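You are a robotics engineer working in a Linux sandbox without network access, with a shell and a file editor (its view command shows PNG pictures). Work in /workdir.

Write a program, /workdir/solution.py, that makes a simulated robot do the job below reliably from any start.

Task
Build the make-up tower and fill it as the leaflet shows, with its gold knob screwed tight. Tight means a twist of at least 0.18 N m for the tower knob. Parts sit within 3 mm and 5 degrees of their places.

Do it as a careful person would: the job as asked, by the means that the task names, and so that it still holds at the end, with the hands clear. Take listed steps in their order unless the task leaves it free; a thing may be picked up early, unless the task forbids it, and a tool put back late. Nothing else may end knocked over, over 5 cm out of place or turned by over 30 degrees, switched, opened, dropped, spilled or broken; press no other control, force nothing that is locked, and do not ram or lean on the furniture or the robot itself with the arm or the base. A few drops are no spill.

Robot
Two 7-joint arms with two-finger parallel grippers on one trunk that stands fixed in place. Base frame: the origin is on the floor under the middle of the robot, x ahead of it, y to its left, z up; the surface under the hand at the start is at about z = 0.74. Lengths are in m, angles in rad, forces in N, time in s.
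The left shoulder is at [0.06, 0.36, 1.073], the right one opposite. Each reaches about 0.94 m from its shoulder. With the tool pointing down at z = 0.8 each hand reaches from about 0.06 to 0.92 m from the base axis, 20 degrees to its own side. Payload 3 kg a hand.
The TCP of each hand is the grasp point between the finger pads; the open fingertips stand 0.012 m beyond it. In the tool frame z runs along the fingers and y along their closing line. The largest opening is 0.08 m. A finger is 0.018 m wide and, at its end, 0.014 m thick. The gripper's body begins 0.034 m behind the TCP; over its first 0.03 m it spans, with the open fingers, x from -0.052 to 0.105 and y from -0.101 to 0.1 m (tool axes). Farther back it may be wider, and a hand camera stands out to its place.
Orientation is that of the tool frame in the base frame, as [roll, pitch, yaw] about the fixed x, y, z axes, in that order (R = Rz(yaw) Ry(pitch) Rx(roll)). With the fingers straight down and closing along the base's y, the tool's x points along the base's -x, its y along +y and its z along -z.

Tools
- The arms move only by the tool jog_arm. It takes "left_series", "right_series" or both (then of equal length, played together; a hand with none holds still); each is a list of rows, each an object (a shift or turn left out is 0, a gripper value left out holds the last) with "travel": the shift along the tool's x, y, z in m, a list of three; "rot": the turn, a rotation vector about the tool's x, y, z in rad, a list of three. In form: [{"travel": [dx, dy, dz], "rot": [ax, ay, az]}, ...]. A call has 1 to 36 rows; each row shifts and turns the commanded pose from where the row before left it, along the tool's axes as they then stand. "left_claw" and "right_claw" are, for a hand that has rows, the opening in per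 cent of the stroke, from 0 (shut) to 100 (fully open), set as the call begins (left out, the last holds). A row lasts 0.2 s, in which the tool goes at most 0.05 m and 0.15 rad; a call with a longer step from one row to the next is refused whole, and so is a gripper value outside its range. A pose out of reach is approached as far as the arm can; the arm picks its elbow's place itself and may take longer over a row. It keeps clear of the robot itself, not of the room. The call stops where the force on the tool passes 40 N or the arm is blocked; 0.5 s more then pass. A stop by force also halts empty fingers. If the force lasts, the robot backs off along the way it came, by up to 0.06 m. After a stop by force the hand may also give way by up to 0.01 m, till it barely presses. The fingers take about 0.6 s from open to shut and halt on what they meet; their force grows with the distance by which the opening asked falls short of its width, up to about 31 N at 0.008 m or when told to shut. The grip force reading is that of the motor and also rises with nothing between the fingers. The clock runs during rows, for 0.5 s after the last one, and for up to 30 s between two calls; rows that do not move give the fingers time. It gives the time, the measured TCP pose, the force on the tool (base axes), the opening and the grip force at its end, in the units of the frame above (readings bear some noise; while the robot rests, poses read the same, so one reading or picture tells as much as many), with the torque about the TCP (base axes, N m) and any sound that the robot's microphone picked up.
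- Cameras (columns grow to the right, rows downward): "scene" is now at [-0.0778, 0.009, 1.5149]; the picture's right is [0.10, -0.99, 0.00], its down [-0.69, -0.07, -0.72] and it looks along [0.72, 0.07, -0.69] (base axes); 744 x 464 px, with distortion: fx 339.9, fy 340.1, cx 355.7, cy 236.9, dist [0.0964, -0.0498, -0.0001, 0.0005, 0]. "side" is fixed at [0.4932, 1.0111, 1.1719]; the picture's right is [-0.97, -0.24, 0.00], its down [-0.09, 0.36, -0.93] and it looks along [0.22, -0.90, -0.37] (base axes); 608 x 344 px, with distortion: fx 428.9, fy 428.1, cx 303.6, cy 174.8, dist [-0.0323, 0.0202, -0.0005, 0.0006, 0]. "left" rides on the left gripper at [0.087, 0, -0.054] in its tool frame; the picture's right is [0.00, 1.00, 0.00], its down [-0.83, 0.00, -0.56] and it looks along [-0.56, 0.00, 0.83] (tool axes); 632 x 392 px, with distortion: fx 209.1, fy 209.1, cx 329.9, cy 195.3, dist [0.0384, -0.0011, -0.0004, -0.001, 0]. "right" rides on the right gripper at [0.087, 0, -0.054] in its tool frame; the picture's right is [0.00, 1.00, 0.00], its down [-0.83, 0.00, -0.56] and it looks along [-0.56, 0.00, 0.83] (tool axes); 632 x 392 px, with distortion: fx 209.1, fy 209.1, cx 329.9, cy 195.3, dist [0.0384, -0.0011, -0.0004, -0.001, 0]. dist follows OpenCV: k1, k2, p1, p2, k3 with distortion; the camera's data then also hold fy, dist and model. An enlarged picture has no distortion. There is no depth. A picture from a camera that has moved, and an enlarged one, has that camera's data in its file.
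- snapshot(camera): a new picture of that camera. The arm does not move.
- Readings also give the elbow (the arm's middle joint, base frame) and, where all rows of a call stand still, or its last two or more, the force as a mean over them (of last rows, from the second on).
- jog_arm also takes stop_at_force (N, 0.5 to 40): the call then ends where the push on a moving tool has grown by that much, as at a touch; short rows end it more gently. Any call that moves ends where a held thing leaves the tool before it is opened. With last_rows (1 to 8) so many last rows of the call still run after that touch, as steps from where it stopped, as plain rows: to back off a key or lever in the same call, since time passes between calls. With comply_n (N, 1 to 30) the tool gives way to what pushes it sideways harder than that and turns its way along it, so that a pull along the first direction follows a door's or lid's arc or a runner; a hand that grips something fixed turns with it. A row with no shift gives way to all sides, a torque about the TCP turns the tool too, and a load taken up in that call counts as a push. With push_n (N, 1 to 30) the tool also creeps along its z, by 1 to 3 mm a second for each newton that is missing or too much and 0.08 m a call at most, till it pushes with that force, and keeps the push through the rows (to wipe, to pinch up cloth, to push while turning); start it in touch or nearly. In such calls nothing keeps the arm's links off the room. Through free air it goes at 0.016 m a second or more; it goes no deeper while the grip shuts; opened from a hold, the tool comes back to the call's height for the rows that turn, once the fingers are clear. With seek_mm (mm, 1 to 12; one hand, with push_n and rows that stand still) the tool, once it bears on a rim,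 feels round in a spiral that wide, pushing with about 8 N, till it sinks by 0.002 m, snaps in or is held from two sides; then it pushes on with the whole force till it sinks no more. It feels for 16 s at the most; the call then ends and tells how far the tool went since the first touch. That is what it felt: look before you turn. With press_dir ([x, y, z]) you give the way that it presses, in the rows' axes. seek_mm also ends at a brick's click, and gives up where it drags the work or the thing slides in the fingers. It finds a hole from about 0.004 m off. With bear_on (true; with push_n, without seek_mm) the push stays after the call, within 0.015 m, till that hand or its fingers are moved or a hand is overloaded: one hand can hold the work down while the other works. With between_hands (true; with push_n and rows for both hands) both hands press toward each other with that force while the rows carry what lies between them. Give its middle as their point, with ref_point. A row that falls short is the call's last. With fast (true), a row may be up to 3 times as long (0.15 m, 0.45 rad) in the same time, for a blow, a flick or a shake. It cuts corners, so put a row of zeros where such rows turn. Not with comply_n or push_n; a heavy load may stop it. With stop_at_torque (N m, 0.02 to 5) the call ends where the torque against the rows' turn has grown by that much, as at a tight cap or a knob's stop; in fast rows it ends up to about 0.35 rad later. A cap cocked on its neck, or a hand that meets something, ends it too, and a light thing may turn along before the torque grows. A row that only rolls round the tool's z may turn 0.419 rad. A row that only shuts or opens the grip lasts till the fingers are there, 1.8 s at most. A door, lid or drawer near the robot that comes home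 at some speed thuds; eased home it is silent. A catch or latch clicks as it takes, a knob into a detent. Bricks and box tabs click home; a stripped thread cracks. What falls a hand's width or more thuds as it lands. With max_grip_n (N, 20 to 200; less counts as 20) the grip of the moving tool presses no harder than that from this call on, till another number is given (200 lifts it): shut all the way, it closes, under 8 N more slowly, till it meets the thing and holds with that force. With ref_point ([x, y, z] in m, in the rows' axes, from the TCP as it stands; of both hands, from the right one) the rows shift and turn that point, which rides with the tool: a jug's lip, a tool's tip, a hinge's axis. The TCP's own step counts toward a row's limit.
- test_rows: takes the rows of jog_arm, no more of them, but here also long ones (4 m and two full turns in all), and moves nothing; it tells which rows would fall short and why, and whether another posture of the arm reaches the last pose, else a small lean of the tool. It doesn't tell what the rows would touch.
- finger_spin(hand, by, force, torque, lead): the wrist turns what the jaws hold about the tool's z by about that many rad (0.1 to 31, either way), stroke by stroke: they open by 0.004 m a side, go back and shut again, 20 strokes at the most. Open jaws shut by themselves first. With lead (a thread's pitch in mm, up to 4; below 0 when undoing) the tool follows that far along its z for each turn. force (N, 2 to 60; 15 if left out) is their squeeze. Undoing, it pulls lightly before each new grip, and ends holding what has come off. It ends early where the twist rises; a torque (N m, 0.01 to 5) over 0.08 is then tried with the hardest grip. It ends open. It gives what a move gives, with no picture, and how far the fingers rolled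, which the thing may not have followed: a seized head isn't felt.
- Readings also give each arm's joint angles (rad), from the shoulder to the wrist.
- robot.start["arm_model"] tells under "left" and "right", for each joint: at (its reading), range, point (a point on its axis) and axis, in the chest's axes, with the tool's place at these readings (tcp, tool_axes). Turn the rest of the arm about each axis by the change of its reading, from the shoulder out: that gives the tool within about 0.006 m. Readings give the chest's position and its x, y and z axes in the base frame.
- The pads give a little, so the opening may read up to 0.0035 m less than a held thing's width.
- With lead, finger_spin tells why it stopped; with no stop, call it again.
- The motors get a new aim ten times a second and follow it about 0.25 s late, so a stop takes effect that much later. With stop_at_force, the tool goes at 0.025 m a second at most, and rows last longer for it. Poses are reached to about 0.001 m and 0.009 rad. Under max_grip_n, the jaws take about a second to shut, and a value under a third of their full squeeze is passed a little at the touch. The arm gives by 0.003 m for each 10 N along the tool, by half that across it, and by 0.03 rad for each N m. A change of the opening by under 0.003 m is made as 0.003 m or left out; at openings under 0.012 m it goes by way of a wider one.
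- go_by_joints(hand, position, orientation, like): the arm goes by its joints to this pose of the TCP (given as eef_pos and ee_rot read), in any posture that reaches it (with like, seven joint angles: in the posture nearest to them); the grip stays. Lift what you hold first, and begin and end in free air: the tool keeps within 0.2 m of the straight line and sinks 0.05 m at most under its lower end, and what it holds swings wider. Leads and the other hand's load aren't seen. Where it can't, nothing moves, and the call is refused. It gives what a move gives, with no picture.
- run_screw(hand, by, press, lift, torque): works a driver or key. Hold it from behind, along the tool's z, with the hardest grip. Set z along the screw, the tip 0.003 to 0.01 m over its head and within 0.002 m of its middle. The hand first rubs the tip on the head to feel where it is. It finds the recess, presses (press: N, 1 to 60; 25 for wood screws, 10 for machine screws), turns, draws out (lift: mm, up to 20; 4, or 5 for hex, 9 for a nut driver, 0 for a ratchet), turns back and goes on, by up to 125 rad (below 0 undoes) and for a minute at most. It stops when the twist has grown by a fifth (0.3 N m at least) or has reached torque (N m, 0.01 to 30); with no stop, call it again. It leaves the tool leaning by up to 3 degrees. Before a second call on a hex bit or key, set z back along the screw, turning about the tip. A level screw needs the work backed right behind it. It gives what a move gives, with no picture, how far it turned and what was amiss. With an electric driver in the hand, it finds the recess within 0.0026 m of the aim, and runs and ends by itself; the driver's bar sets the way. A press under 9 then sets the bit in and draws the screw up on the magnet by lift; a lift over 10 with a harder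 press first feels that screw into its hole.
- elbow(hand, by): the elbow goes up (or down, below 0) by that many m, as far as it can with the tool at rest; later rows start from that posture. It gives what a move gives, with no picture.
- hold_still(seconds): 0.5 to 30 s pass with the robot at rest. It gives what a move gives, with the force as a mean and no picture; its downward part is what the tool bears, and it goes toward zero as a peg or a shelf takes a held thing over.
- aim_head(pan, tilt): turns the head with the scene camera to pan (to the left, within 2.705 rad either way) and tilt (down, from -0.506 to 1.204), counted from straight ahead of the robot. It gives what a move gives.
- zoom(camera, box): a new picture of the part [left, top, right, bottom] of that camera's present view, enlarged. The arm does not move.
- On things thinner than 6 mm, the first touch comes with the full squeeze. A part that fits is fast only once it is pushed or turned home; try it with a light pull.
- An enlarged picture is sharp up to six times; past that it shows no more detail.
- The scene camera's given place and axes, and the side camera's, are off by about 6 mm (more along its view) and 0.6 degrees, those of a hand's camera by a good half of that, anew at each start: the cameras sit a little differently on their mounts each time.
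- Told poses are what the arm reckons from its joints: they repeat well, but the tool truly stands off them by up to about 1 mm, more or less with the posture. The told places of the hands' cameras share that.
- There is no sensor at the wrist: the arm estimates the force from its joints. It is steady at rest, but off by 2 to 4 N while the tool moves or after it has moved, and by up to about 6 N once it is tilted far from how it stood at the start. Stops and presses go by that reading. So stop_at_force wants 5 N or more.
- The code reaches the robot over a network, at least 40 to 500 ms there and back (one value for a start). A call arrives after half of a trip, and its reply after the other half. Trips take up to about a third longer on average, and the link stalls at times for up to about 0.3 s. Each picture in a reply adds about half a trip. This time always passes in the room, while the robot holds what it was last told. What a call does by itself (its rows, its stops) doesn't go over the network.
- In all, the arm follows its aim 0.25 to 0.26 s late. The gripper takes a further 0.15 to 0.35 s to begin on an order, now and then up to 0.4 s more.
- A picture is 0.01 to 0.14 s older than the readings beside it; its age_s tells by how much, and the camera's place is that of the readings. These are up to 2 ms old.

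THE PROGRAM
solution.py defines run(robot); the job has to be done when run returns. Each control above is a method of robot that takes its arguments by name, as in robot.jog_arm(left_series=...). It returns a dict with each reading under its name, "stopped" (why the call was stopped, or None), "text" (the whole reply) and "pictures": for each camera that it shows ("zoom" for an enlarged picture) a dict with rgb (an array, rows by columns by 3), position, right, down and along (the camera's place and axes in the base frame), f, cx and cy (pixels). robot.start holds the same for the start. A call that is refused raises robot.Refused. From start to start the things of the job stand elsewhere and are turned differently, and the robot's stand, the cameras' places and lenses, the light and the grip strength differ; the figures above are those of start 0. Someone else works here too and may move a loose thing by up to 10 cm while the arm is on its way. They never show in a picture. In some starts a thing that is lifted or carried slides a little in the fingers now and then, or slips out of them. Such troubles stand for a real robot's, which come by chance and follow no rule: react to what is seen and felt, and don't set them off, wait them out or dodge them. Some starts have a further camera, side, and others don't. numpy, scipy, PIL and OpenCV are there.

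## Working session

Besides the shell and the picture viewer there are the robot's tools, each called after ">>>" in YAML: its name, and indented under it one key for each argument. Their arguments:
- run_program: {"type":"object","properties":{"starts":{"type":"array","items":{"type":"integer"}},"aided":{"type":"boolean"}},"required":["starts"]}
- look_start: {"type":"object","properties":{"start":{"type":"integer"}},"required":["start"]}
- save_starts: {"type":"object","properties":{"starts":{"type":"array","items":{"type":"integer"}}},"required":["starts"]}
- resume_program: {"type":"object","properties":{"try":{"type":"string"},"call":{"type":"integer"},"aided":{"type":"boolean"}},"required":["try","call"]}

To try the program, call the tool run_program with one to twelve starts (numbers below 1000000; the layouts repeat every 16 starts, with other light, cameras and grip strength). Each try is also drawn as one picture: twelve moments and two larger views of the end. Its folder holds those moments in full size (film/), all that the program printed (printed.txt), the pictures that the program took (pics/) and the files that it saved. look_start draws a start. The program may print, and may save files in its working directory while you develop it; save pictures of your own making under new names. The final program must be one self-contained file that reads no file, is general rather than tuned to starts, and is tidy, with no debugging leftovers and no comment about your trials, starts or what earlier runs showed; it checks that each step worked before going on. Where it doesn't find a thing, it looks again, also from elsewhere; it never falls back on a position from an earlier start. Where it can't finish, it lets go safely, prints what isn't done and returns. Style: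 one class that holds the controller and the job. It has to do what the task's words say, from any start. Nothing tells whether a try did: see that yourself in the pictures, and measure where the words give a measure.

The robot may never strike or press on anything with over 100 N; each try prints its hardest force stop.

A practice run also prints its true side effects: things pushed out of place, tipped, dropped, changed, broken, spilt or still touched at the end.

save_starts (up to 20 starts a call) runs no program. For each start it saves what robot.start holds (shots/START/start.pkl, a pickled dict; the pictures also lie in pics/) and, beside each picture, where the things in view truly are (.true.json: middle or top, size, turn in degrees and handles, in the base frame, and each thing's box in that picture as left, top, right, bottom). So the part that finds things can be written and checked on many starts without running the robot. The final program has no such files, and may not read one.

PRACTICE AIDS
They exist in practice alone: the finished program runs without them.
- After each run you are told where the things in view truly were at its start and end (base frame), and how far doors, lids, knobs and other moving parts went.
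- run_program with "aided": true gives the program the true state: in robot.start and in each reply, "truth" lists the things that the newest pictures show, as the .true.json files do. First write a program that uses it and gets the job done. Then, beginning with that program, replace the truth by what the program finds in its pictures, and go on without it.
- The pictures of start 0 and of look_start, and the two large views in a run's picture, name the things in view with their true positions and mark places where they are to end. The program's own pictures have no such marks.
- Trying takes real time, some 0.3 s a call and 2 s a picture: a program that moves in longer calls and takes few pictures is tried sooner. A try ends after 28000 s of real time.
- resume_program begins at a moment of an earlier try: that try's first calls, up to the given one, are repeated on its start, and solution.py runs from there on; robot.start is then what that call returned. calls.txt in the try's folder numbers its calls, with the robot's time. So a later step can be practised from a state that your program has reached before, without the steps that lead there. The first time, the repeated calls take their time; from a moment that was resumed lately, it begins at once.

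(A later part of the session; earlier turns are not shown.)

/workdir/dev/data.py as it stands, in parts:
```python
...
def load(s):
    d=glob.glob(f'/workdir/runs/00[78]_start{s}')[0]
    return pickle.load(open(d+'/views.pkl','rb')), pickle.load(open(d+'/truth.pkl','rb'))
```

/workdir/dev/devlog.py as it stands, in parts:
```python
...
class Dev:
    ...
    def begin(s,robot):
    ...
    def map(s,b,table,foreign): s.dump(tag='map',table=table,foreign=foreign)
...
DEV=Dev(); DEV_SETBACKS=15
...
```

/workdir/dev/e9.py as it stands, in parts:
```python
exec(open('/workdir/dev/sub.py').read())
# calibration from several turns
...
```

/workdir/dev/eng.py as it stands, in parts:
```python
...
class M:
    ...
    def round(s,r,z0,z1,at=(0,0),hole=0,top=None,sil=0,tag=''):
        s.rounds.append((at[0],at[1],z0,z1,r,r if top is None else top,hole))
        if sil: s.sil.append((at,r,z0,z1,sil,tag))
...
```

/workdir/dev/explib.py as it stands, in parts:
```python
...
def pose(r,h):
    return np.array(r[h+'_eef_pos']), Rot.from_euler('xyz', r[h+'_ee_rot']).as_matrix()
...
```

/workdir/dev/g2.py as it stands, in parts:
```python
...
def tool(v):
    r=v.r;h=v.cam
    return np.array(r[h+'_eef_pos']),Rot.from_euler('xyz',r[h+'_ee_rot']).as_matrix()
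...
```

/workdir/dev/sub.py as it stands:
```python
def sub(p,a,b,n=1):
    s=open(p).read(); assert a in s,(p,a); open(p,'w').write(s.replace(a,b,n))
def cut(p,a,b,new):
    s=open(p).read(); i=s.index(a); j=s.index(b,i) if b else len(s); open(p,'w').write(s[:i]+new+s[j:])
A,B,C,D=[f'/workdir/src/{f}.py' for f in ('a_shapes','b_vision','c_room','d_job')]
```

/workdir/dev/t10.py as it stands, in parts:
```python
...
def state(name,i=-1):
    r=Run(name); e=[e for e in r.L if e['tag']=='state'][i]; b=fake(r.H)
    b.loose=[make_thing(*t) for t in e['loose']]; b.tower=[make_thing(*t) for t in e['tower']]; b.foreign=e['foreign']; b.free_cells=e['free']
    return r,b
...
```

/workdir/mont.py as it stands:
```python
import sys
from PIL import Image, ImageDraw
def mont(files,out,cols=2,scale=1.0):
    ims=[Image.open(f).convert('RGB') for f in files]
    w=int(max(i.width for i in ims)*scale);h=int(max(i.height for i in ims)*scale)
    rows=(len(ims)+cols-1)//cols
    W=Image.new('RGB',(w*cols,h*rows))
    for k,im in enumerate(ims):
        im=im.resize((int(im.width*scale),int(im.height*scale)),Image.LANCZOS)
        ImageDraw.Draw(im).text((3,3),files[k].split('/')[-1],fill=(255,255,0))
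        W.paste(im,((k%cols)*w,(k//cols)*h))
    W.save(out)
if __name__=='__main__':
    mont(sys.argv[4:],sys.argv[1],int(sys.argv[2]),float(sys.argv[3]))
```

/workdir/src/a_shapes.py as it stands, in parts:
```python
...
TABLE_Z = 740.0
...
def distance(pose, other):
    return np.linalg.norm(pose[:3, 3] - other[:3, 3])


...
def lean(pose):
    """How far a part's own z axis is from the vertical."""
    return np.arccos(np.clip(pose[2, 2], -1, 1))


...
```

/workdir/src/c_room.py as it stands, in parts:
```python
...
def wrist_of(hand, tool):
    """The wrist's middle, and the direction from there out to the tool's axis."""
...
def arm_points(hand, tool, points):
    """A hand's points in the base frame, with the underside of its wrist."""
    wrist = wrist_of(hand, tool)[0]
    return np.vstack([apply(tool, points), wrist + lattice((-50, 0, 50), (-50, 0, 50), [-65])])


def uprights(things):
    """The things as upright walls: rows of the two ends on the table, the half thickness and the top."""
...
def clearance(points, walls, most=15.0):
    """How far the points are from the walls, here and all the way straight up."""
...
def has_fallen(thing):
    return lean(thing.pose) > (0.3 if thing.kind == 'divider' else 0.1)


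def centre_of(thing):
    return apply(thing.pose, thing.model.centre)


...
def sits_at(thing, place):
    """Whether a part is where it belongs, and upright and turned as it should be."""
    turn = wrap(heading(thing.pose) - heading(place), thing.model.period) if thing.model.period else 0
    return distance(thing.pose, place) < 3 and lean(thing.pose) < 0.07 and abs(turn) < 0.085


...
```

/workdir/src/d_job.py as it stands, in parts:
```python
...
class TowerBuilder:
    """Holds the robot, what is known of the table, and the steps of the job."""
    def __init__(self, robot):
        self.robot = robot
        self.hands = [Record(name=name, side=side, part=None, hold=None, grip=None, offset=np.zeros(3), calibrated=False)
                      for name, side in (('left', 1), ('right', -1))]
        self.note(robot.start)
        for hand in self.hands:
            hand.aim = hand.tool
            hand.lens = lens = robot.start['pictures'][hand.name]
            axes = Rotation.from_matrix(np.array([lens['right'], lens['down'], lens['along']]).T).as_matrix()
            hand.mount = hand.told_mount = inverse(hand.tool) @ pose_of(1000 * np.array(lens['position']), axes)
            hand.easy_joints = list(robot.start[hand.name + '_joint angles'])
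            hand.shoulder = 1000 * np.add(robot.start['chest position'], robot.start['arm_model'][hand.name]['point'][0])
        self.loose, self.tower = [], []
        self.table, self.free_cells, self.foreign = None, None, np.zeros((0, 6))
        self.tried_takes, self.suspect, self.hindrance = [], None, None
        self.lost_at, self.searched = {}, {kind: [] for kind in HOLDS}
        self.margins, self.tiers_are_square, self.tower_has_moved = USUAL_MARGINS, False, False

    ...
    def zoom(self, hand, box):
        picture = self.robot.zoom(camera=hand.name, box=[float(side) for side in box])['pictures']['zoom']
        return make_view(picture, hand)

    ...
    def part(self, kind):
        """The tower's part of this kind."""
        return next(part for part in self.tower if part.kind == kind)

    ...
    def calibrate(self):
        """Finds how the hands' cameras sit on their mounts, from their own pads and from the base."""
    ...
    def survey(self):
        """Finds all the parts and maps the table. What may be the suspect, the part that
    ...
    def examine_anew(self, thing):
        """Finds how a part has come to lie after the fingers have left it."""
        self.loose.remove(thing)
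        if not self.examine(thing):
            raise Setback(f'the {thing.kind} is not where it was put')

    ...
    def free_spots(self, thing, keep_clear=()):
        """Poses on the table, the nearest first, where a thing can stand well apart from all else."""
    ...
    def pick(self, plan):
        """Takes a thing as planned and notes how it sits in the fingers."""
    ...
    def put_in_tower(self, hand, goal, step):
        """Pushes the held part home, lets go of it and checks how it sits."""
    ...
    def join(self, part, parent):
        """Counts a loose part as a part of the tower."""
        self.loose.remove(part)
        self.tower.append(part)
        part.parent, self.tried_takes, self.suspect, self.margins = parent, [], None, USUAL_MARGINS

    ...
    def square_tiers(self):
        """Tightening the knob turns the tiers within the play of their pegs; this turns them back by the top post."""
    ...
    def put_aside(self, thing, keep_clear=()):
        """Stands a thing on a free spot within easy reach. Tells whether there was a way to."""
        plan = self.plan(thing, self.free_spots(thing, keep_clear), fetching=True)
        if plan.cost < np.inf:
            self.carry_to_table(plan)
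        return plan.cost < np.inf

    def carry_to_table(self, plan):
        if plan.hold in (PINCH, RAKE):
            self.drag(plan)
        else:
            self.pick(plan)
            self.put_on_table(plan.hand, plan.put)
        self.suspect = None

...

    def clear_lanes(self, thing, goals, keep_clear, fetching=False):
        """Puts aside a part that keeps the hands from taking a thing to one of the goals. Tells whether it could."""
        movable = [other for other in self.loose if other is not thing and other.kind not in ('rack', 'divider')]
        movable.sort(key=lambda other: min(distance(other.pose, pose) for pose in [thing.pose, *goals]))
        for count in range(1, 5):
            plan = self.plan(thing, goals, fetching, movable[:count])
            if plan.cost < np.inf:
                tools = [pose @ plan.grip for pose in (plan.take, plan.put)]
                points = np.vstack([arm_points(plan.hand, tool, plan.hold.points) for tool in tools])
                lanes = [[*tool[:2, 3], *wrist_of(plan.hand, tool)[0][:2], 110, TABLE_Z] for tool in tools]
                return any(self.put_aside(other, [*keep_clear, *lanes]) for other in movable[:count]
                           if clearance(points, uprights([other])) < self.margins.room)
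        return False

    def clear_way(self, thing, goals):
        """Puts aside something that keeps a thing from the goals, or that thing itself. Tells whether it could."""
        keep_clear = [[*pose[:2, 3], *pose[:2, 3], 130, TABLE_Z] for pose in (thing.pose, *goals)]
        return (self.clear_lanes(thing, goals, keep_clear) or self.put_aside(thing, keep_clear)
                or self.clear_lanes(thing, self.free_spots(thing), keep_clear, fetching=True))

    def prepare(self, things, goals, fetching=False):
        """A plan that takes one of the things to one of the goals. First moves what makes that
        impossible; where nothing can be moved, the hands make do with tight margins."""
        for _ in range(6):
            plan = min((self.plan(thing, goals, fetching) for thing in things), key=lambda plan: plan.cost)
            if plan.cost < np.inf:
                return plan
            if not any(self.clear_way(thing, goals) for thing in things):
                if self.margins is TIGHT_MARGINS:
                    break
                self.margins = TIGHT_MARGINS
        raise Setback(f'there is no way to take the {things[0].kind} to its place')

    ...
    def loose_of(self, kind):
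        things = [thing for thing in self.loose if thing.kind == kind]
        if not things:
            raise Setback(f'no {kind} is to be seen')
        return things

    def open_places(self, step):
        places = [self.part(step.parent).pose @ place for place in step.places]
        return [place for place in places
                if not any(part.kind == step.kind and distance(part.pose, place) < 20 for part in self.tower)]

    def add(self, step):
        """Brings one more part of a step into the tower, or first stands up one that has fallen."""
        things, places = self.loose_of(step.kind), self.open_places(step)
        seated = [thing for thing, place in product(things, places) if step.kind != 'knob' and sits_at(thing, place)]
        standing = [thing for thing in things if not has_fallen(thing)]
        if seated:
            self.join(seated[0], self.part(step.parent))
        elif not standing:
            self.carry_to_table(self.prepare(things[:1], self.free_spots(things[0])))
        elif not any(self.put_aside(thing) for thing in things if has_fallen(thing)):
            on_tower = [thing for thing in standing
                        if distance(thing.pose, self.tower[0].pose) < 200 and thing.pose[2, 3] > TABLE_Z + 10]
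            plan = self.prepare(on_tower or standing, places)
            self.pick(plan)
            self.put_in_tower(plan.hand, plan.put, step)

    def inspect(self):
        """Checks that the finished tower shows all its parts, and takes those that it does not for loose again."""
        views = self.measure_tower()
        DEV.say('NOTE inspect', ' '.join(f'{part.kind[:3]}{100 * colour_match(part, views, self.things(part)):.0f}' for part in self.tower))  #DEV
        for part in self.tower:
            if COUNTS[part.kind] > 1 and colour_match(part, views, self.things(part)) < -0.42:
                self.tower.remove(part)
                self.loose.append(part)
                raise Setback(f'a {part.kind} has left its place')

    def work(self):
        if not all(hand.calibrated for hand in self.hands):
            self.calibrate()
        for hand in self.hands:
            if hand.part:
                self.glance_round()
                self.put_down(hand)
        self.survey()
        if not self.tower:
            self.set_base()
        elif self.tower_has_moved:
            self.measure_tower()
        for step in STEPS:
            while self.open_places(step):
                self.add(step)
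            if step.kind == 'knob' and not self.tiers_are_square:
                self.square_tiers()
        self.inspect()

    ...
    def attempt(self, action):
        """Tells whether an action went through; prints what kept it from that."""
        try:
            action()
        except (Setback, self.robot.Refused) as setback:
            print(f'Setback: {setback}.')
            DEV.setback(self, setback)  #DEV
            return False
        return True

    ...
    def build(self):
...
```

```bash
cd /workdir && cat > solution.py <<'E'
def run(robot):
    still=[{'travel':[0,0,0]}]
    for op in (44,43,42.5,42,41.5,41,40.5,40):
        r=robot.jog_arm(left_series=still,left_claw=op/0.8,max_grip_n=20); g=[r['left_finger_gap'],r['left_gripper_force']]
        r=robot.hold_still(seconds=1); g+=[r['left_finger_gap'],r['left_gripper_force']]
        r=robot.jog_arm(left_series=[{'travel':[0,0,-0.004]}]*3); g+=[r['left_finger_gap'],r['left_gripper_force'],r['stopped']]
        robot.zoom(camera='left',box=[230,170,430,330])
        r=robot.jog_arm(left_series=[{'travel':[0,0,0.004]}]*3)
        print(op,g)
        robot.jog_arm(left_series=still,left_claw=65)
    robot.jog_arm(left_series=[{'travel':[0,0,-0.01]}]*8)
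E
```

```text
(no output)
```

>>> resume_program:
  try: "033_start83"
  call: 174

```text
start 83: the program ran to its end; ended at 419 s after 49 calls; force stops 0; side effects: mt jar2 broken; picture: runs/038_start83/film.png
truly, at the start (base frame, m): tower base middle [0.778, -0.075, 0.757], turned -105.0 degrees; cream pot middle [0.777, 0.319, 0.76], turned -102.0 degrees; divider middle [0.676, 0.34, 0.771], turned 6.0 degrees; cream pot middle [0.6, 0.169, 0.76], turned -113.0 degrees; divider middle [0.68, 0.305, 0.771], turned 6.0 degrees; cream pot middle [0.585, 0.266, 0.76], turned -91.0 degrees; divider middle [0.683, 0.271, 0.771], turned 6.0 degrees; cream pot middle [0.677, 0.11, 0.76], turned -44.0 degrees; divider middle [0.686, 0.236, 0.771], turned 6.0 degrees; tower column middle [0.689, -0.501, 0.784], turned 34.0 degrees; large tier middle [0.846, 0.178, 0.791], turned -88.0 degrees; small tier middle [0.808, -0.331, 0.755], turned -177.0 degrees; serum bottle middle [0.683, -0.325, 0.767], turned 155.0 degrees; black lipstick middle [0.62, -0.409, 0.774], turned 161.0 degrees; serum bottle middle [0.615, -0.358, 0.767], turned -83.0 degrees; black lipstick middle [0.741, -0.426, 0.774], turned 40.0 degrees
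truly, at the end (base frame, m): tower base middle [0.672, -0.008, 0.757], turned -90.0 degrees; cream pot middle [0.626, 0.04, 0.772], turned -131.0 degrees; divider middle [0.676, 0.34, 0.771], turned 6.0 degrees; cream pot middle [0.652, 0.161, 0.76], turned -111.0 degrees; divider middle [0.68, 0.305, 0.771], turned 6.0 degrees; cream pot middle [0.585, 0.266, 0.76], turned -94.0 degrees; divider middle [0.683, 0.271, 0.771], turned 6.0 degrees; cream pot middle [0.702, 0.157, 0.76], turned -45.0 degrees; divider middle [0.686, 0.236, 0.771], turned 6.0 degrees; tower column middle [0.689, -0.501, 0.784], turned 34.0 degrees; large tier middle [0.846, 0.178, 0.791], turned -88.0 degrees; small tier middle [0.808, -0.331, 0.755], turned -177.0 degrees; serum bottle middle [0.683, -0.325, 0.767], turned 155.0 degrees; black lipstick middle [0.62, -0.409, 0.774], turned 161.0 degrees; serum bottle middle [0.615, -0.358, 0.767], turned -83.0 degrees; black lipstick middle [0.741, -0.426, 0.774], turned 40.0 degrees
44 [0.0435, 0.1, 0.0435, 0.0, 0.0435, 0.0, None]
43 [0.0425, 0.0, 0.0425, 0.1, 0.0425, 0.1, None]
42.5 [0.0425, 0.1, 0.0425, 0.0, 0.0425, 0.1, None]
42 [0.0422, 2.0, 0.0422, 1.5, 0.0422, 1.4, None]
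41.5 [0.0411, 6.5, 0.0411, 7.0, 0.0411, 6.2, None]
41 [0.0405, 2.1, 0.0408, 0.0, 0.0408, 0.0, None]
40.5 [0.0408, 0.0, 0.0408, 0.0, 0.0408, 0.0, None]
40 [0.0398, 0.1, 0.0398, 0.1, 0.0398, 0.0, None]
```

```bash
cd /workdir && python mont.py /tmp/m.png 4 0.55 $(ls runs/038_start83/pics/*zoom.png | tail -8)
```

```text
(no output)
```

View /tmp/m.png

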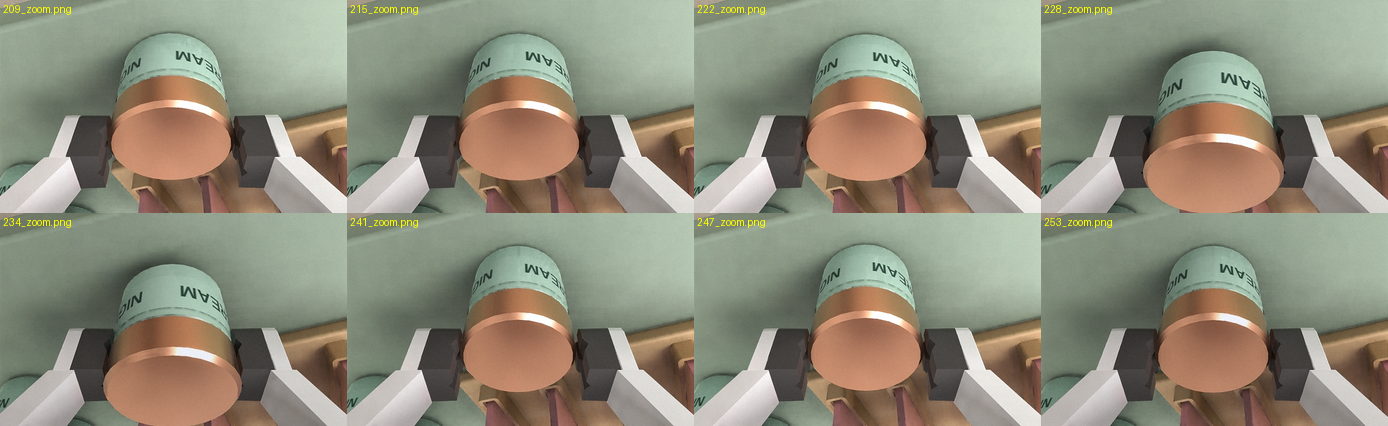

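```bash
cd /workdir && cat > solution.py <<'E'
def run(robot):
    still=[{'travel':[0,0,0]}]
    for i in range(8):
        r=robot.jog_arm(left_series=still,left_claw=44/0.8,max_grip_n=20); g=[r['left_finger_gap']]
        r=robot.jog_arm(left_series=still,left_claw=0,max_grip_n=20); g+=[r['left_finger_gap'],r['left_gripper_force']]
        r=robot.hold_still(seconds=1); print(g,r['left_finger_gap'],r['left_gripper_force'])
        robot.jog_arm(left_series=still,left_claw=65)
        robot.zoom(camera='left',box=[230,170,430,330])
    robot.jog_arm(left_series=[{'travel':[0,0,-0.01]}]*8)
E
```

```text
(no output)
```

>>> resume_program:
  try: "033_start83"
  call: 174

```text
start 83: the program ran to its end; ended at 408 s after 41 calls; force stops 0; side effects: mt jar2 broken; picture: runs/039_start83/film.png
truly, at the start (base frame, m): tower base middle [0.778, -0.075, 0.757], turned -105.0 degrees; cream pot middle [0.777, 0.319, 0.76], turned -102.0 degrees; divider middle [0.676, 0.34, 0.771], turned 6.0 degrees; cream pot middle [0.6, 0.169, 0.76], turned -113.0 degrees; divider middle [0.68, 0.305, 0.771], turned 6.0 degrees; cream pot middle [0.585, 0.266, 0.76], turned -91.0 degrees; divider middle [0.683, 0.271, 0.771], turned 6.0 degrees; cream pot middle [0.677, 0.11, 0.76], turned -44.0 degrees; divider middle [0.686, 0.236, 0.771], turned 6.0 degrees; tower column middle [0.689, -0.501, 0.784], turned 34.0 degrees; large tier middle [0.846, 0.178, 0.791], turned -88.0 degrees; small tier middle [0.808, -0.331, 0.755], turned -177.0 degrees; serum bottle middle [0.683, -0.325, 0.767], turned 155.0 degrees; black lipstick middle [0.62, -0.409, 0.774], turned 161.0 degrees; serum bottle middle [0.615, -0.358, 0.767], turned -83.0 degrees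; black lipstick middle [0.741, -0.426, 0.774], turned 40.0 degrees
truly, at the end (base frame, m): tower base middle [0.672, -0.008, 0.757], turned -90.0 degrees; cream pot middle [0.626, 0.04, 0.772], turned -131.0 degrees; divider middle [0.676, 0.34, 0.771], turned 6.0 degrees; cream pot middle [0.652, 0.161, 0.76], turned -111.0 degrees; divider middle [0.68, 0.305, 0.771], turned 6.0 degrees; cream pot middle [0.586, 0.266, 0.76], turned -94.0 degrees; divider middle [0.683, 0.271, 0.771], turned 6.0 degrees; cream pot middle [0.702, 0.157, 0.76], turned -45.0 degrees; divider middle [0.686, 0.236, 0.771], turned 6.0 degrees; tower column middle [0.689, -0.501, 0.784], turned 34.0 degrees; large tier middle [0.846, 0.178, 0.791], turned -88.0 degrees; small tier middle [0.808, -0.331, 0.755], turned -177.0 degrees; serum bottle middle [0.683, -0.325, 0.767], turned 155.0 degrees; black lipstick middle [0.62, -0.409, 0.774], turned 161.0 degrees; serum bottle middle [0.615, -0.358, 0.767], turned -83.0 degrees; black lipstick middle [0.741, -0.426, 0.774], turned 40.0 degrees
[0.0435, 0.0394, 16.7] 0.0377 17.7
[0.0439, 0.0377, 17.9] 0.0374 18.1
[0.0456, 0.0374, 18.3] 0.0374 18.1
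[0.0462, 0.0374, 18.3] 0.0374 17.5
[0.0462, 0.0371, 18.5] 0.0371 18.0
[0.0432, 0.0371, 18.8] 0.0371 18.3
[0.0439, 0.0371, 19.1] 0.0371 18.7
[0.0428, 0.0371, 18.8] 0.0371 19.0
```

```bash
cd /workdir && python - <<'E'
import json,glob,numpy as np
from PIL import Image
def width(p):
    j=json.load(open(p.replace('.png','.json'))); a=np.array(Image.open(p).convert('RGB')).astype(int)
    import cv2
    m=((a[...,0]-a[...,1]>25)&(a[...,0]-a[...,2]>40)).astype(np.uint8)
    m=cv2.morphologyEx(m,cv2.MORPH_CLOSE,np.ones((5,5),np.uint8))
    n,lab=cv2.connectedComponents(m); h,w=m.shape
    r=int(j['cy']+0.0*j['f'])
    out=[]
    for v in (0.30,0.33,0.36,0.39,0.42):
        r=int(round(j['cy']+v*j['f']))
        if r>=h: continue
        c=w//2; row=m[r]; l=c; 
        while l>0 and row[l]: l-=1
        k=c
        while k<w-1 and row[k]: k+=1
        out.append(round((k-l)/j['f'],3))
    return out
print('before',width('runs/033_start83/pics/177_zoom.png'))
for p in sorted(glob.glob('runs/035_start83/pics/*zoom.png'))[-2:]+sorted(glob.glob('runs/039_start83/pics/*zoom.png'))[-8:]: print(p,width(p))
E
python mont.py /tmp/m.png 3 0.7 runs/033_start83/pics/177_zoom.png runs/035_start83/pics/212_zoom.png $(ls runs/039_start83/pics/*zoom.png | tail -8 | sed -n '1p;2p;3p;8p')
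```

```text
before [0.267, 0.305, 0.178, 0.298, 0.447]
runs/035_start83/pics/209_zoom.png [0.324, 0.357, 0.0, 0.245, 0.394]
runs/035_start83/pics/212_zoom.png [0.324, 0.347, 0.0, 0.243, 0.408]
runs/039_start83/pics/210_zoom.png [0.332, 0.353, 0.0, 0.252, 0.41]
runs/039_start83/pics/215_zoom.png [0.324, 0.338, 0.0, 0.248, 0.406]
runs/039_start83/pics/220_zoom.png [0.314, 0.336, 0.345, 0.0, 0.386]
runs/039_start83/pics/226_zoom.png [0.314, 0.334, 0.177, 0.184, 0.39]
runs/039_start83/pics/231_zoom.png [0.316, 0.328, 0.0, 0.202, 0.39]
runs/039_start83/pics/236_zoom.png [0.307, 0.324, 0.0, 0.192, 0.388]
runs/039_start83/pics/242_zoom.png [0.307, 0.322, 0.175, 0.181, 0.386]
runs/039_start83/pics/247_zoom.png [0.32, 0.34, 0.0, 0.225, 0.394]
```

View /tmp/m.png

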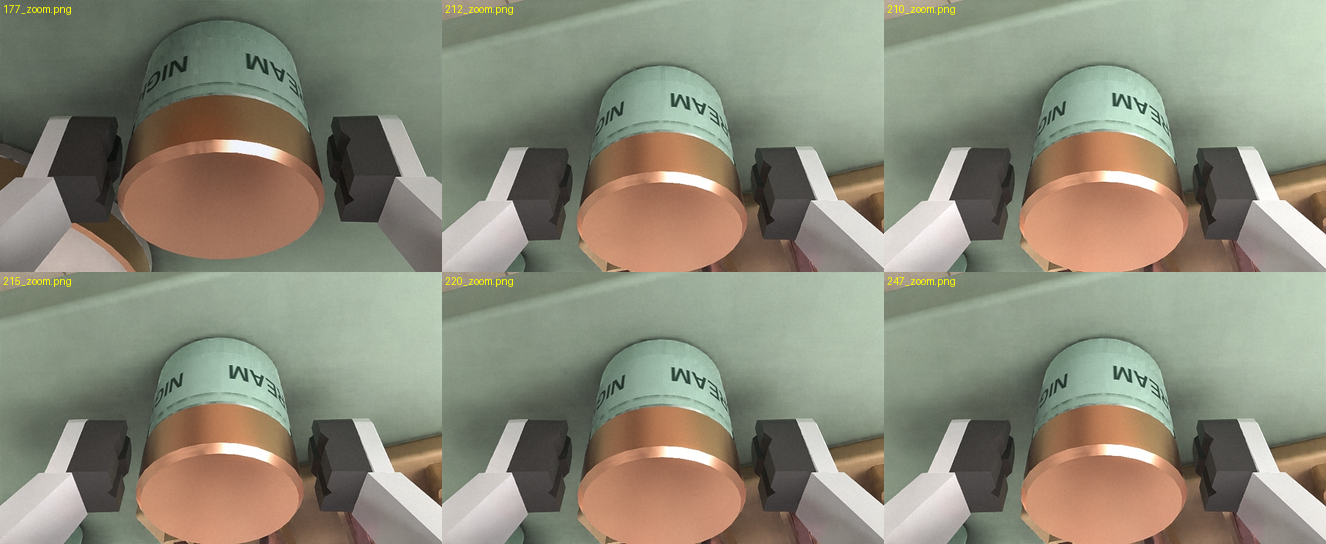

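```bash
cd /workdir && grep -n "'pot'" -A8 src/a_shapes.py | head -30; cat > solution.py <<'E'
def run(robot):
    still=[{'travel':[0,0,0]}]
    for dz in (-0.014,0.028,-0.014):
        robot.jog_arm(left_series=[{'travel':[0,0,dz/4]}]*4)
        r=robot.jog_arm(left_series=still,left_claw=0,max_grip_n=20); g=[r['left_eef_pos'][2],r['left_finger_gap'],r['left_gripper_force']]
        r=robot.hold_still(seconds=2); print(g,r['left_finger_gap'],r['left_gripper_force'])
        robot.jog_arm(left_series=still,left_claw=65)
        robot.hold_still(seconds=3)
    robot.jog_arm(left_series=[{'travel':[0,0,-0.01]}]*8)
E
```

```text
245:    'pot': model(
246-        [drum(21, 0, 28, 'mint', outline=True), drum(21.5, 28, 38.5, 'copper', outline=True),
247-         drum(21.5, 38.5, 40, 'copper', taper=20)],
248-        [circle(21, 1.5), circle(21.5, 28), circle(21.5, 38.5), circle(20, 40)], step=7),
249-    'divider': model(
250-        [slab((-35, 35), (-1.95, 1.95), (0, 35), 'pink'), slab((-23.2, 23.2), (-1.95, 1.95), (35, 45.4), 'pink')],
251-        [rows for y in (-1.95, 1.95) for rows in (
252-            line((-30, y, 45.4), (30, y, 45.4), count=12), line((-40, y, 0), (40, y, 0), count=12),
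253-            line((-35, y, -4), (-35, y, 39), count=9), line((35, y, -4), (35, y, 39), count=9),
```

>>> resume_program:
  try: "033_start83"
  call: 174

```text
start 83: the program ran to its end; ended at 391 s after 16 calls; force stops 0; side effects: mt jar2 broken; picture: runs/040_start83/film.png
truly, at the start (base frame, m): tower base middle [0.778, -0.075, 0.757], turned -105.0 degrees; cream pot middle [0.777, 0.319, 0.76], turned -102.0 degrees; divider middle [0.676, 0.34, 0.771], turned 6.0 degrees; cream pot middle [0.6, 0.169, 0.76], turned -113.0 degrees; divider middle [0.68, 0.305, 0.771], turned 6.0 degrees; cream pot middle [0.585, 0.266, 0.76], turned -91.0 degrees; divider middle [0.683, 0.271, 0.771], turned 6.0 degrees; cream pot middle [0.677, 0.11, 0.76], turned -44.0 degrees; divider middle [0.686, 0.236, 0.771], turned 6.0 degrees; tower column middle [0.689, -0.501, 0.784], turned 34.0 degrees; large tier middle [0.846, 0.178, 0.791], turned -88.0 degrees; small tier middle [0.808, -0.331, 0.755], turned -177.0 degrees; serum bottle middle [0.683, -0.325, 0.767], turned 155.0 degrees; black lipstick middle [0.62, -0.409, 0.774], turned 161.0 degrees; serum bottle middle [0.615, -0.358, 0.767], turned -83.0 degrees; black lipstick middle [0.741, -0.426, 0.774], turned 40.0 degrees
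truly, at the end (base frame, m): tower base middle [0.672, -0.008, 0.757], turned -90.0 degrees; cream pot middle [0.626, 0.04, 0.772], turned -131.0 degrees; divider middle [0.676, 0.34, 0.771], turned 6.0 degrees; cream pot middle [0.652, 0.161, 0.76], turned -111.0 degrees; divider middle [0.68, 0.305, 0.771], turned 6.0 degrees; cream pot middle [0.585, 0.266, 0.76], turned -93.0 degrees; divider middle [0.683, 0.271, 0.771], turned 6.0 degrees; cream pot middle [0.702, 0.157, 0.76], turned -45.0 degrees; divider middle [0.686, 0.236, 0.771], turned 6.0 degrees; tower column middle [0.689, -0.501, 0.784], turned 34.0 degrees; large tier middle [0.846, 0.178, 0.791], turned -88.0 degrees; small tier middle [0.808, -0.331, 0.755], turned -177.0 degrees; serum bottle middle [0.683, -0.325, 0.767], turned 155.0 degrees; black lipstick middle [0.62, -0.409, 0.774], turned 161.0 degrees; serum bottle middle [0.615, -0.358, 0.767], turned -83.0 degrees; black lipstick middle [0.741, -0.426, 0.774], turned 40.0 degrees
[0.7854, 0.0394, 18.9] 0.0377 17.3
[0.7579, 0.0374, 17.7] 0.0374 17.4
[0.7714, 0.0377, 18.3] 0.0377 18.0
```

```bash
cd /workdir && python - <<'E'
exec(open('dev/sub.py').read())
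cut(D,"    def clear_lanes(self","    def clear_way(self",'''    def clear_lanes(self, thing, goals, keep_clear, fetching=False):
        """Puts aside a part that keeps the hands from taking a thing to one of the goals; once even tight
        margins do not do, that may be one out of the tower. Tells whether it could."""
        movable = [other for other in self.loose if other is not thing and other.kind not in ('rack', 'divider')]
        if self.margins is TIGHT_MARGINS:
            movable += [part for part in self.tower if COUNTS[part.kind] > 1]
        movable.sort(key=lambda other: min(distance(other.pose, pose) for pose in [thing.pose, *goals]))
        plans = (self.plan(thing, goals, fetching, movable[:count]) for count in (1, 2, 3, 4, 6, 9))
        plan = next((plan for plan in plans if plan.cost < np.inf), None)
        if not plan:
            return False
        tools = [pose @ plan.grip for pose in (plan.take, plan.put)]
        points = np.vstack([arm_points(plan.hand, tool, plan.hold.points) for tool in tools])
        lanes = [[*tool[:2, 3], *wrist_of(plan.hand, tool)[0][:2], 110, TABLE_Z] for tool in tools]
        cleared = any(self.put_aside(other, [*keep_clear, *lanes]) for other in movable
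                      if clearance(points, uprights([other])) < self.margins.room)
        if cleared and has_fallen(thing):
            self.examine_anew(thing)
        return cleared

''')
sub(D,"        self.loose.remove(thing)\n        hand.part, hand.grip, hand.taken_at","        (self.tower if thing in self.tower else self.loose).remove(thing)\n        hand.part, hand.grip, hand.taken_at")
sub(D,"        for _ in range(6):\n            plan = min((self.plan","        for _ in range(8):\n            plan = min((self.plan")
cut(D,"    def add(self, step):","    def inspect(self):",'''    def lies_on_tower(self, thing):
        return distance(thing.pose, self.tower[0].pose) < 200 and thing.pose[2, 3] > TABLE_Z + 10

    def add(self, step):
        """Brings one more part of a step into the tower, or first stands up one that has fallen."""
        things, places = self.loose_of(step.kind), self.open_places(step)
        seated = [thing for thing, place in product(things, places) if step.kind != 'knob' and sits_at(thing, place)]
        standing = [thing for thing in things if not has_fallen(thing)]
        fallen = [thing for thing in self.loose if has_fallen(thing) and (thing in things or self.lies_on_tower(thing))]
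        if seated:
            self.join(seated[0], self.part(step.parent))
        elif not standing:
            self.carry_to_table(self.prepare(things[:1], self.free_spots(things[0])))
        elif not any(self.put_aside(thing) for thing in fallen):
            plan = self.prepare(list(filter(self.lies_on_tower, standing)) or standing, places)
            self.pick(plan)
            self.put_in_tower(plan.hand, plan.put, step)

''')
cut(D,"        for step in STEPS:\n            while self.open_places","        self.inspect()",'''        while step := next(filter(self.open_places, STEPS), None):
            if step.kind == 'lipstick' and not self.tiers_are_square:
                self.square_tiers()
            self.add(step)
''')
E
cat build.py; cat dev/drops.py; grep -n "class Record" -A8 src/a_shapes.py
cat > dev/t48.py <<'E'
exec(open('/workdir/dev/t10.py').read().split("if __name__")[0])
r,b=state('033_start86'); b.margins=TIGHT_MARGINS
th=b.loose_of('pot')[0]
def fake_carry(plan):
    print('carry',plan.thing.kind,plan.take[:3,3].round(),plan.put[:3,3].round(),plan.hand.name,round(plan.cost,1),plan.thing in b.tower)
    if plan.thing in b.tower: b.tower.remove(plan.thing); b.loose.append(plan.thing)
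    plan.thing.pose=plan.put
b.carry_to_table=fake_carry; b.examine_anew=lambda t:None
b.margins=USUAL_MARGINS
t=time.time(); p=b.prepare([th],b.free_spots(th)); fake_carry(p); print(time.time()-t)
E
python dev/t48.py
```

```text
import sys,re
parts=[open(f'/workdir/src/{f}.py').read() for f in ('a_shapes','b_vision','c_room','d_job')]
s=''.join(parts)
if 'final' in sys.argv: s=''.join(l for l in s.splitlines(True) if not l.rstrip().endswith('#DEV'))
else:
    s+=open('/workdir/dev/devlog.py').read()
    for a in sys.argv[1:]: s+=(open(a).read() if a.endswith('.py') else a)+'\n'
compile(s,'solution.py','exec'); open('/workdir/solution.py','w').write(s); print(len(s.splitlines()),'lines')
# dev only: lets parts go in mid air
_bring=TowerBuilder.bring
def _dropping(self,hand,goal,hover,guide=None):
    if not hasattr(self,'rng'):
        self.rng=np.random.default_rng(int(abs(self.robot.start['left_eef_pos'][0])*1e4)+int(self.robot.start['pictures']['left']['rgb'].sum())+DROP_SEED)
        self.drop_at={k:set(self.rng.permutation(COUNTS[k])[:DROP_EACH]) for k in DROP_KINDS}
    kind=hand.part.kind; n=sum(p.kind==kind for p in self.tower)
    if (guide or kind=='base') and n in self.drop_at.get(kind,()):
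        self.drop_at[kind].discard(n); r=self.rng.random()
        if r<DROP_OVER or r>0.5+DROP_OVER/2:
            share=self.rng.uniform(0.75,1) if r<DROP_OVER else self.rng.uniform(0,0.3)
            self.travel(hand,between(hand,hand.aim,goal@inverse(hand.grip),[share])[0])
        else: self.move(hand,[shifted(hand.aim,UP*self.rng.uniform(35,90))])
        DEV.say('NOTE DROP',kind,(hand.tool@hand.grip)[:3,3].round())
        hand.part=None
        self.jog(hand,paced(hand,[hand.aim,shifted(hand.aim,[*self.rng.uniform(-20,20,2),40])],8),hand.hold.opening+6)
        raise Setback(f'the {kind} has slipped out of the fingers')
    return _bring(self,hand,goal,hover,guide)
TowerBuilder.bring=_dropping
DROP_SEED=0; DROP_OVER=0.0; DROP_EACH=1; DROP_KINDS=list(HOLDS)
def only(*kinds):
    global STEPS
    STEPS=[s for s in STEPS if s.kind in kinds]
    if 'small tier' not in kinds: TowerBuilder.inspect=lambda s:None
SHIFT_AT={}
_bring2=TowerBuilder.bring
def _shifting(self,hand,goal,hover,guide=None):
    kind=hand.part.kind
    if guide and SHIFT_AT.get(kind)==sum(p.kind==kind for p in self.tower) and kind not in self.__dict__.setdefault('shifted',[]):
        self.shifted.append(kind); rng=np.random.default_rng(int(self.robot.start['pictures']['left']['rgb'].sum())+len(self.shifted)); base=self.tower[0]
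        new=shifted(base.pose@pose_of(rotation=about_z(rng.uniform(-.3,.3))),np.r_[polar(rng.uniform(15,80),rng.uniform(0,TURN)),0])
        DEV.say('NOTE SHIFT',(new-base.pose)[:3,3]); goal=new@inverse(base.pose)@goal; self.move_thing(base,new)
    return _bring2(self,hand,goal,hover,guide)
TowerBuilder.bring=_shifting
21:class Record(SimpleNamespace):
22-    """A bundle of named values that equals only itself."""
23-    __eq__, __ne__, __hash__ = object.__eq__, object.__ne__, object.__hash__
24-
25-
26-# ------------------------------------------------------------------ poses (4 x 4 matrices)
27-
28-def pose_of(position=(0, 0, 0), rotation=None):
29-    pose = np.eye(4)
carry pot [710. -20. 752.] [722. 202. 740.] left 2.3 True
carry pot [692. -60. 763.] [ 782. -468.  740.] right 1.3 False
105.98169159889221
```

```bash
cd /workdir && python - <<'E'
exec(open('dev/sub.py').read())
sub(D,"except (Setback, self.robot.Refused) as setback:","except (Setback, self.robot.Refused, ValueError) as setback:")
import pickle
s=pickle.load(open('shots/6/start.pkl','rb'))
arm={n:{'point':[list(map(float,s['arm_model'][n]['point'][0]))]} for n in ('left','right')}
open('dev/resume.py','w').write(f'''# dev only: goes on from a moment of an earlier try
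def run(robot):
    start=dict(robot.hold_still(seconds=0.5)); start['pictures']={{n:robot.snapshot(camera=n)['pictures'][n] for n in ('left','right')}}
    start['arm_model']={arm!r}
    robot.start=start
    DEV.begin(robot)
    TowerBuilder(robot).build()
TowerBuilder.set_base=lambda s:s.join(s.loose_of('base')[0],None)
''')
E
grep -n "^24[3-9]\|^25[0-2]" runs/033_start86/calls.txt; python build.py dev/resume.py "STEPS=STEPS[:1]; TowerBuilder.inspect=lambda s:None; DEV_SETBACKS=5"
```

```text
243:243 535.2 s jog_arm
244:244 537.0 s jog_arm
245:245 538.0 s hold_still
246:246 538.1 s zoom
247:247 569.1 s jog_arm
248:248 571.0 s jog_arm
249:249 572.1 s hold_still
250:250 576.7 s jog_arm
251:251 578.5 s jog_arm
252:252 579.5 s hold_still
2337 lines
```

>>> resume_program:
  try: "033_start86"
  call: 246
  aided: true

```text
start 86: the program ran to its end; ended at 1395 s after 336 calls; force stops 0; side effects: none; picture: runs/041_start86/film.png
truly, at the start (base frame, m): tower base middle [0.786, 0.076, 0.757], turned -100.0 degrees; cream pot middle [0.598, 0.266, 0.76], turned 73.0 degrees; divider middle [0.62, 0.559, 0.771], turned 32.0 degrees; cream pot middle [0.586, 0.018, 0.76], turned 100.0 degrees; divider middle [0.639, 0.529, 0.771], turned 32.0 degrees; cream pot middle [0.8, 0.494, 0.76], turned -145.0 degrees; divider middle [0.657, 0.499, 0.771], turned 32.0 degrees; cream pot middle [0.708, 0.29, 0.76], turned -63.0 degrees; divider middle [0.676, 0.47, 0.771], turned 32.0 degrees; tower column middle [0.926, -0.266, 0.784], turned 31.0 degrees; large tier middle [0.844, 0.312, 0.791], turned -88.0 degrees; small tier middle [0.894, -0.138, 0.755], turned -7.0 degrees; serum bottle middle [0.777, -0.201, 0.767], turned -20.0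 degrees; black lipstick middle [0.591, 0.08, 0.774], turned 53.0 degrees; serum bottle middle [0.721, -0.11, 0.767], turned 31.0 degrees; black lipstick middle [0.867, -0.299, 0.774], turned 97.0 degrees
truly, at the end (base frame, m): tower base middle [0.662, 0.027, 0.757], turned -90.0 degrees; cream pot middle [0.616, -0.019, 0.772], turned 3.0 degrees; divider middle [0.62, 0.559, 0.771], turned 32.0 degrees; cream pot middle [0.615, 0.073, 0.772], turned 99.0 degrees; divider middle [0.639, 0.529, 0.771], turned 32.0 degrees; cream pot middle [0.708, -0.02, 0.772], turned -78.0 degrees; divider middle [0.657, 0.499, 0.771], turned 32.0 degrees; cream pot middle [0.709, 0.073, 0.772], turned 163.0 degrees; divider middle [0.676, 0.47, 0.771], turned 32.0 degrees; tower column middle [0.926, -0.266, 0.784], turned 31.0 degrees; large tier middle [0.844, 0.312, 0.791], turned -88.0 degrees; small tier middle [0.894, -0.138, 0.755], turned -7.0 degrees; serum bottle middle [0.777, -0.201, 0.767], turned -20.0 degrees; black lipstick middle [0.641, 0.357, 0.774], turned 82.0 degrees; serum bottle middle [0.721, -0.11, 0.767], turned 31.0 degrees; black lipstick middle [0.867, -0.299, 0.774], turned 97.0 degrees
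Setback: the pot has slipped out of the fingers.
Not done: 4 x divider not in place, 1 x column not in place, 1 x large tier not in place, 4 x bottle not in place, 1 x small tier not in place, 1 x knob not in place, 4 x lipstick not in place.
```

```bash
cd /workdir && python dev/dg.py 041; grep -n "PICK\|SETBACK\|ip_n\|calibrated" runs/041_start86/log.txt | cut -c1-200
```

```text
start86  [F88 pot 692,-60,764 z0.8 0.65/0.91] [F103 pot 710,73,753 z1.0 0.62/0.84] [F115 pot 616,73,753 z1.0 0.72/0.85] [F130 pot 709,-20,752 z1.0 0.40/0.85] potL
  !140 the pot has slipped out of the fingers [F193 pot 692,-60,763 z0.8 0.62/0.88] [F205 pot 710,-20,752 z1.0 0.46/0.87] potL. [F243 pot 692,-60,763 z0.8 0.64/0.90] potR{0.6>0.0,0.2>0.4}. [F277 pot 783,-467,740 z1.0 0.74/0.92] potL. potR.
10:[23 569] calibrated left 0.64 [662.79  26.61 740.17] [0.7  2.79 5.84]
18:[37 602] calibrated right 0.64 [661.78  26.78 739.44] [-2.46  3.53  0.85]
75:[130 884 real 577] PICK pot left [709. -20. 753.] -> [722. 202. 740.] h 20 None leans 0.01 0.00 tools 0.01 0.00 cost 2.60 tilt 0.00 yaws -2.02 -1.05
82:[139 933]   jog l 1 [710. -20. 784.] err [0.43 0.24 0.38] [ 1. -2.  0.] F [-0.1  2.5  0.2] gap 41.10 {'ip_n': 20, 'claw': 0.0} 
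84:[140 935] SETBACK the pot has slipped out of the fingers
119:[205 1147 real 977] PICK pot left [710. -20. 752.] -> [722. 202. 740.] h 20 None leans 0.00 0.00 tools 0.00 0.00 cost 2.48 tilt 0.00 yaws -2.09 -1.05
129:[216 1199]   jog l 1 [710. -19. 784.] err [ 0.44 -0.42  0.3 ] [-3. -1.  1.] F [-1.3  1.9  1.4] gap 40.80 {'ip_n': 20, 'claw': 0.0} 
150:[243 1241 real 1043] PICK pot right [692. -60. 763.] -> [ 782. -468.  740.] h 32 None leans 0.60 0.00 tools 0.20 0.40 cost 1.55 tilt 0.40 yaws 2.50 0.39
160:[252 1259]   jog r 1 [677. -49. 788.] err [-0.52 -0.05  0.02] [ 1. -3.  2.] F [-1.   0.8  0.3] gap 41.50 {'ip_n': 20, 'claw': 0.0} 
179:[277 1300 real 1094] PICK pot left [723. 201. 740.] -> [709. -20. 753.] h 20 None leans 0.00 0.00 tools 0.00 0.00 cost 0.63 tilt 0.00 yaws -1.05 -0.79
187:[287 1322]   jog l 1 [722. 201. 772.] err [-0.5  -0.47 -0.54] [3. 0. 2.] F [0.5 3.5 0.8] gap 40.80 {'ip_n': 20, 'claw': 0.0} 
203:[302 1344 real 1131] PICK pot right [ 783. -467.  740.] -> [616. -20. 752.] h 20 None leans 0.00 0.00 tools 0.00 0.00 cost 0.64 tilt 0.00 yaws 0.70 0.79
209:[311 1360]   jog r 1 [ 783. -467.  772.] err [0.43 0.1  0.36] [-4. -2.  2.] F [ 0.8  0.8 -0.5] gap 41.10 {'ip_n': 20, 'claw': 0.0} 
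```

```bash
cd /workdir && sed -n 76,86p runs/041_start86/log.txt | cut -c1-260; sed -n 128,134p runs/041_start86/log.txt | cut -c1-200
```

```text
[131 921]   jog r 32 [ 440. -380. 1150.] err [-0.59  0.13  0.86] [ 4. -4.  4.] F [ 1.1  3.1 -0.3] gap 79.90 {'claw': 100.0} 
[132 926]   jog l 18 [710. -20. 867.] err [0.41 0.72 0.22] [ 0. -1.  2.] F [-0.8  2.4 -0.5] gap 52.00 {'claw': 65.0} 
[134 926]   around bottle [ 713. -224.] 0.00
[135 926]   refit pot d [-0.16 -0.17 -0.15] [ 3.  0. -0.] z 752.35 sup 0.98 105
[136 931]   jog l 10 [710. -20. 784.] err [0.5  0.37 0.18] [ 1. -2.  0.] F [-0.1  2.5 -0.2] gap 52.00 {'orce': 9} 
[138 932]   refit pot d [-0.13  0.24  0.07] [ 5. -2.  0.] z 752.42 sup 0.97 91
[139 933]   jog l 1 [710. -20. 784.] err [0.43 0.24 0.38] [ 1. -2.  0.] F [-0.1  2.5  0.2] gap 41.10 {'ip_n': 20, 'claw': 0.0} 
[140 935]   jog l 32 [722. 203. 887.] err [ -11.83 -222.9   -47.39] [  7.   6. 968.] F [ 0.5  0.  -0.4] gap 28.60 {} stopped in row 6 (left hand): the held thing left the tool; the commanded pose is now the measured one
[140 935] SETBACK the pot has slipped out of the fingers
[141 936]   jog l 1 [710. -20. 839.] err [ 0.1 -0.2  0.1] [-0.  0. -0.] F [ 0.3  0.2 -0.3] gap 52.40 {'claw': 65.0} 
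[142 938]   jog l 7 [710. -20. 939.] err [-0.1  0.2  0.8] [-2.  0.  0.] F [ 0.4  1.1 -0.2] gap 52.40 {} 
[215 1197]   jog l 1 [710. -19. 784.] err [ 0.64 -0.42  0.1 ] [-3. -1.  1.] F [-1.2  1.7  0.6] gap 52.00 {} 
[216 1199]   jog l 1 [710. -19. 784.] err [ 0.44 -0.42  0.3 ] [-3. -1.  1.] F [-1.3  1.9  1.4] gap 40.80 {'ip_n': 20, 'claw': 0.0} 
[217 1206]   jog l 32 [723. 202. 887.] err [ 0.53 -0.27 -0.17] [ 6. -1. -2.] F [ 1.   1.8 -1.2] gap 40.80 {} 
[219 1207]   around lipstick [641. 357.] 0.00
[220 1207]   grip pot d [ 0.39 -0.37  0.18] [-9. -1. -0.] z 854.31 sup 0.92 101
[221 1212]   jog l 13 [723. 202. 777.] err [ 0.33 -0.07  0.83] [ 4. -1.  0.] F [ 1.1  2.3 -0.7] gap 40.80 {'orce': 9} 
[223 1213]   grip pot d [ 0.43 -0.38  0.19] [-9. -2. -0.] z 745.62 sup 0.94 101
```

```bash
cd /workdir && python - <<'E'
import json,glob,numpy as np
for s in range(16):
    seen={}
    for f in glob.glob(f'shots/{s}/pics/*.true.json'):
        d=json.load(open(f)); it=d if isinstance(d,list) else d.get('things',d)
        for t in it:
            n=t.get('name') or t.get('label'); p=t.get('middle') or t.get('top')
            if p: seen[(n,round(p[0],2),round(p[1],2))]=1000*np.array(p[:2])
    far=sorted([(round(min(np.linalg.norm(p-[60,y]) for y in (360,-360))),k[0]) for k,p in seen.items()])[::-1][:4]
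    print(s,far)
E
cat > dev/rake.py <<'E'
# dev only: rakes the tiers
def _rake(self):
    global standing_options, dragging_options
    if not all(h.calibrated for h in self.hands): self.calibrate()
    self.survey()
    real=dragging_options
    standing_options=lambda *a:[]
    def far(thing,shoulder):
        d=(centre_of(thing)-shoulder)*[1,1,0]
        return real(thing,shoulder-d)
    dragging_options=far
    self.margins=TIGHT_MARGINS
    for kind in ('small tier','large tier'):
        thing=self.loose_of(kind)[0]
        for _ in range(2):
            before=thing.pose.copy(); plan=self.plan(thing,[thing.pose],True)
            if plan.cost==np.inf: print(kind,'no plan'); break
            self.carry_to_table(plan)
            print(kind,before[:2,3].round(),'wanted',(plan.put-plan.take)[:2,3].round(),'got',(thing.pose-before)[:2,3].round(),'lean',round(lean(thing.pose),2))
TowerBuilder.work=_rake; TowerBuilder.report=lambda s:None; DEV_SETBACKS=1
E
python build.py dev/rake.py
```

```text
0 []
1 []
2 []
3 []
4 []
5 []
6 []
7 []
8 []
9 []
10 []
11 []
12 []
13 []
14 []
15 []
2348 lines
```

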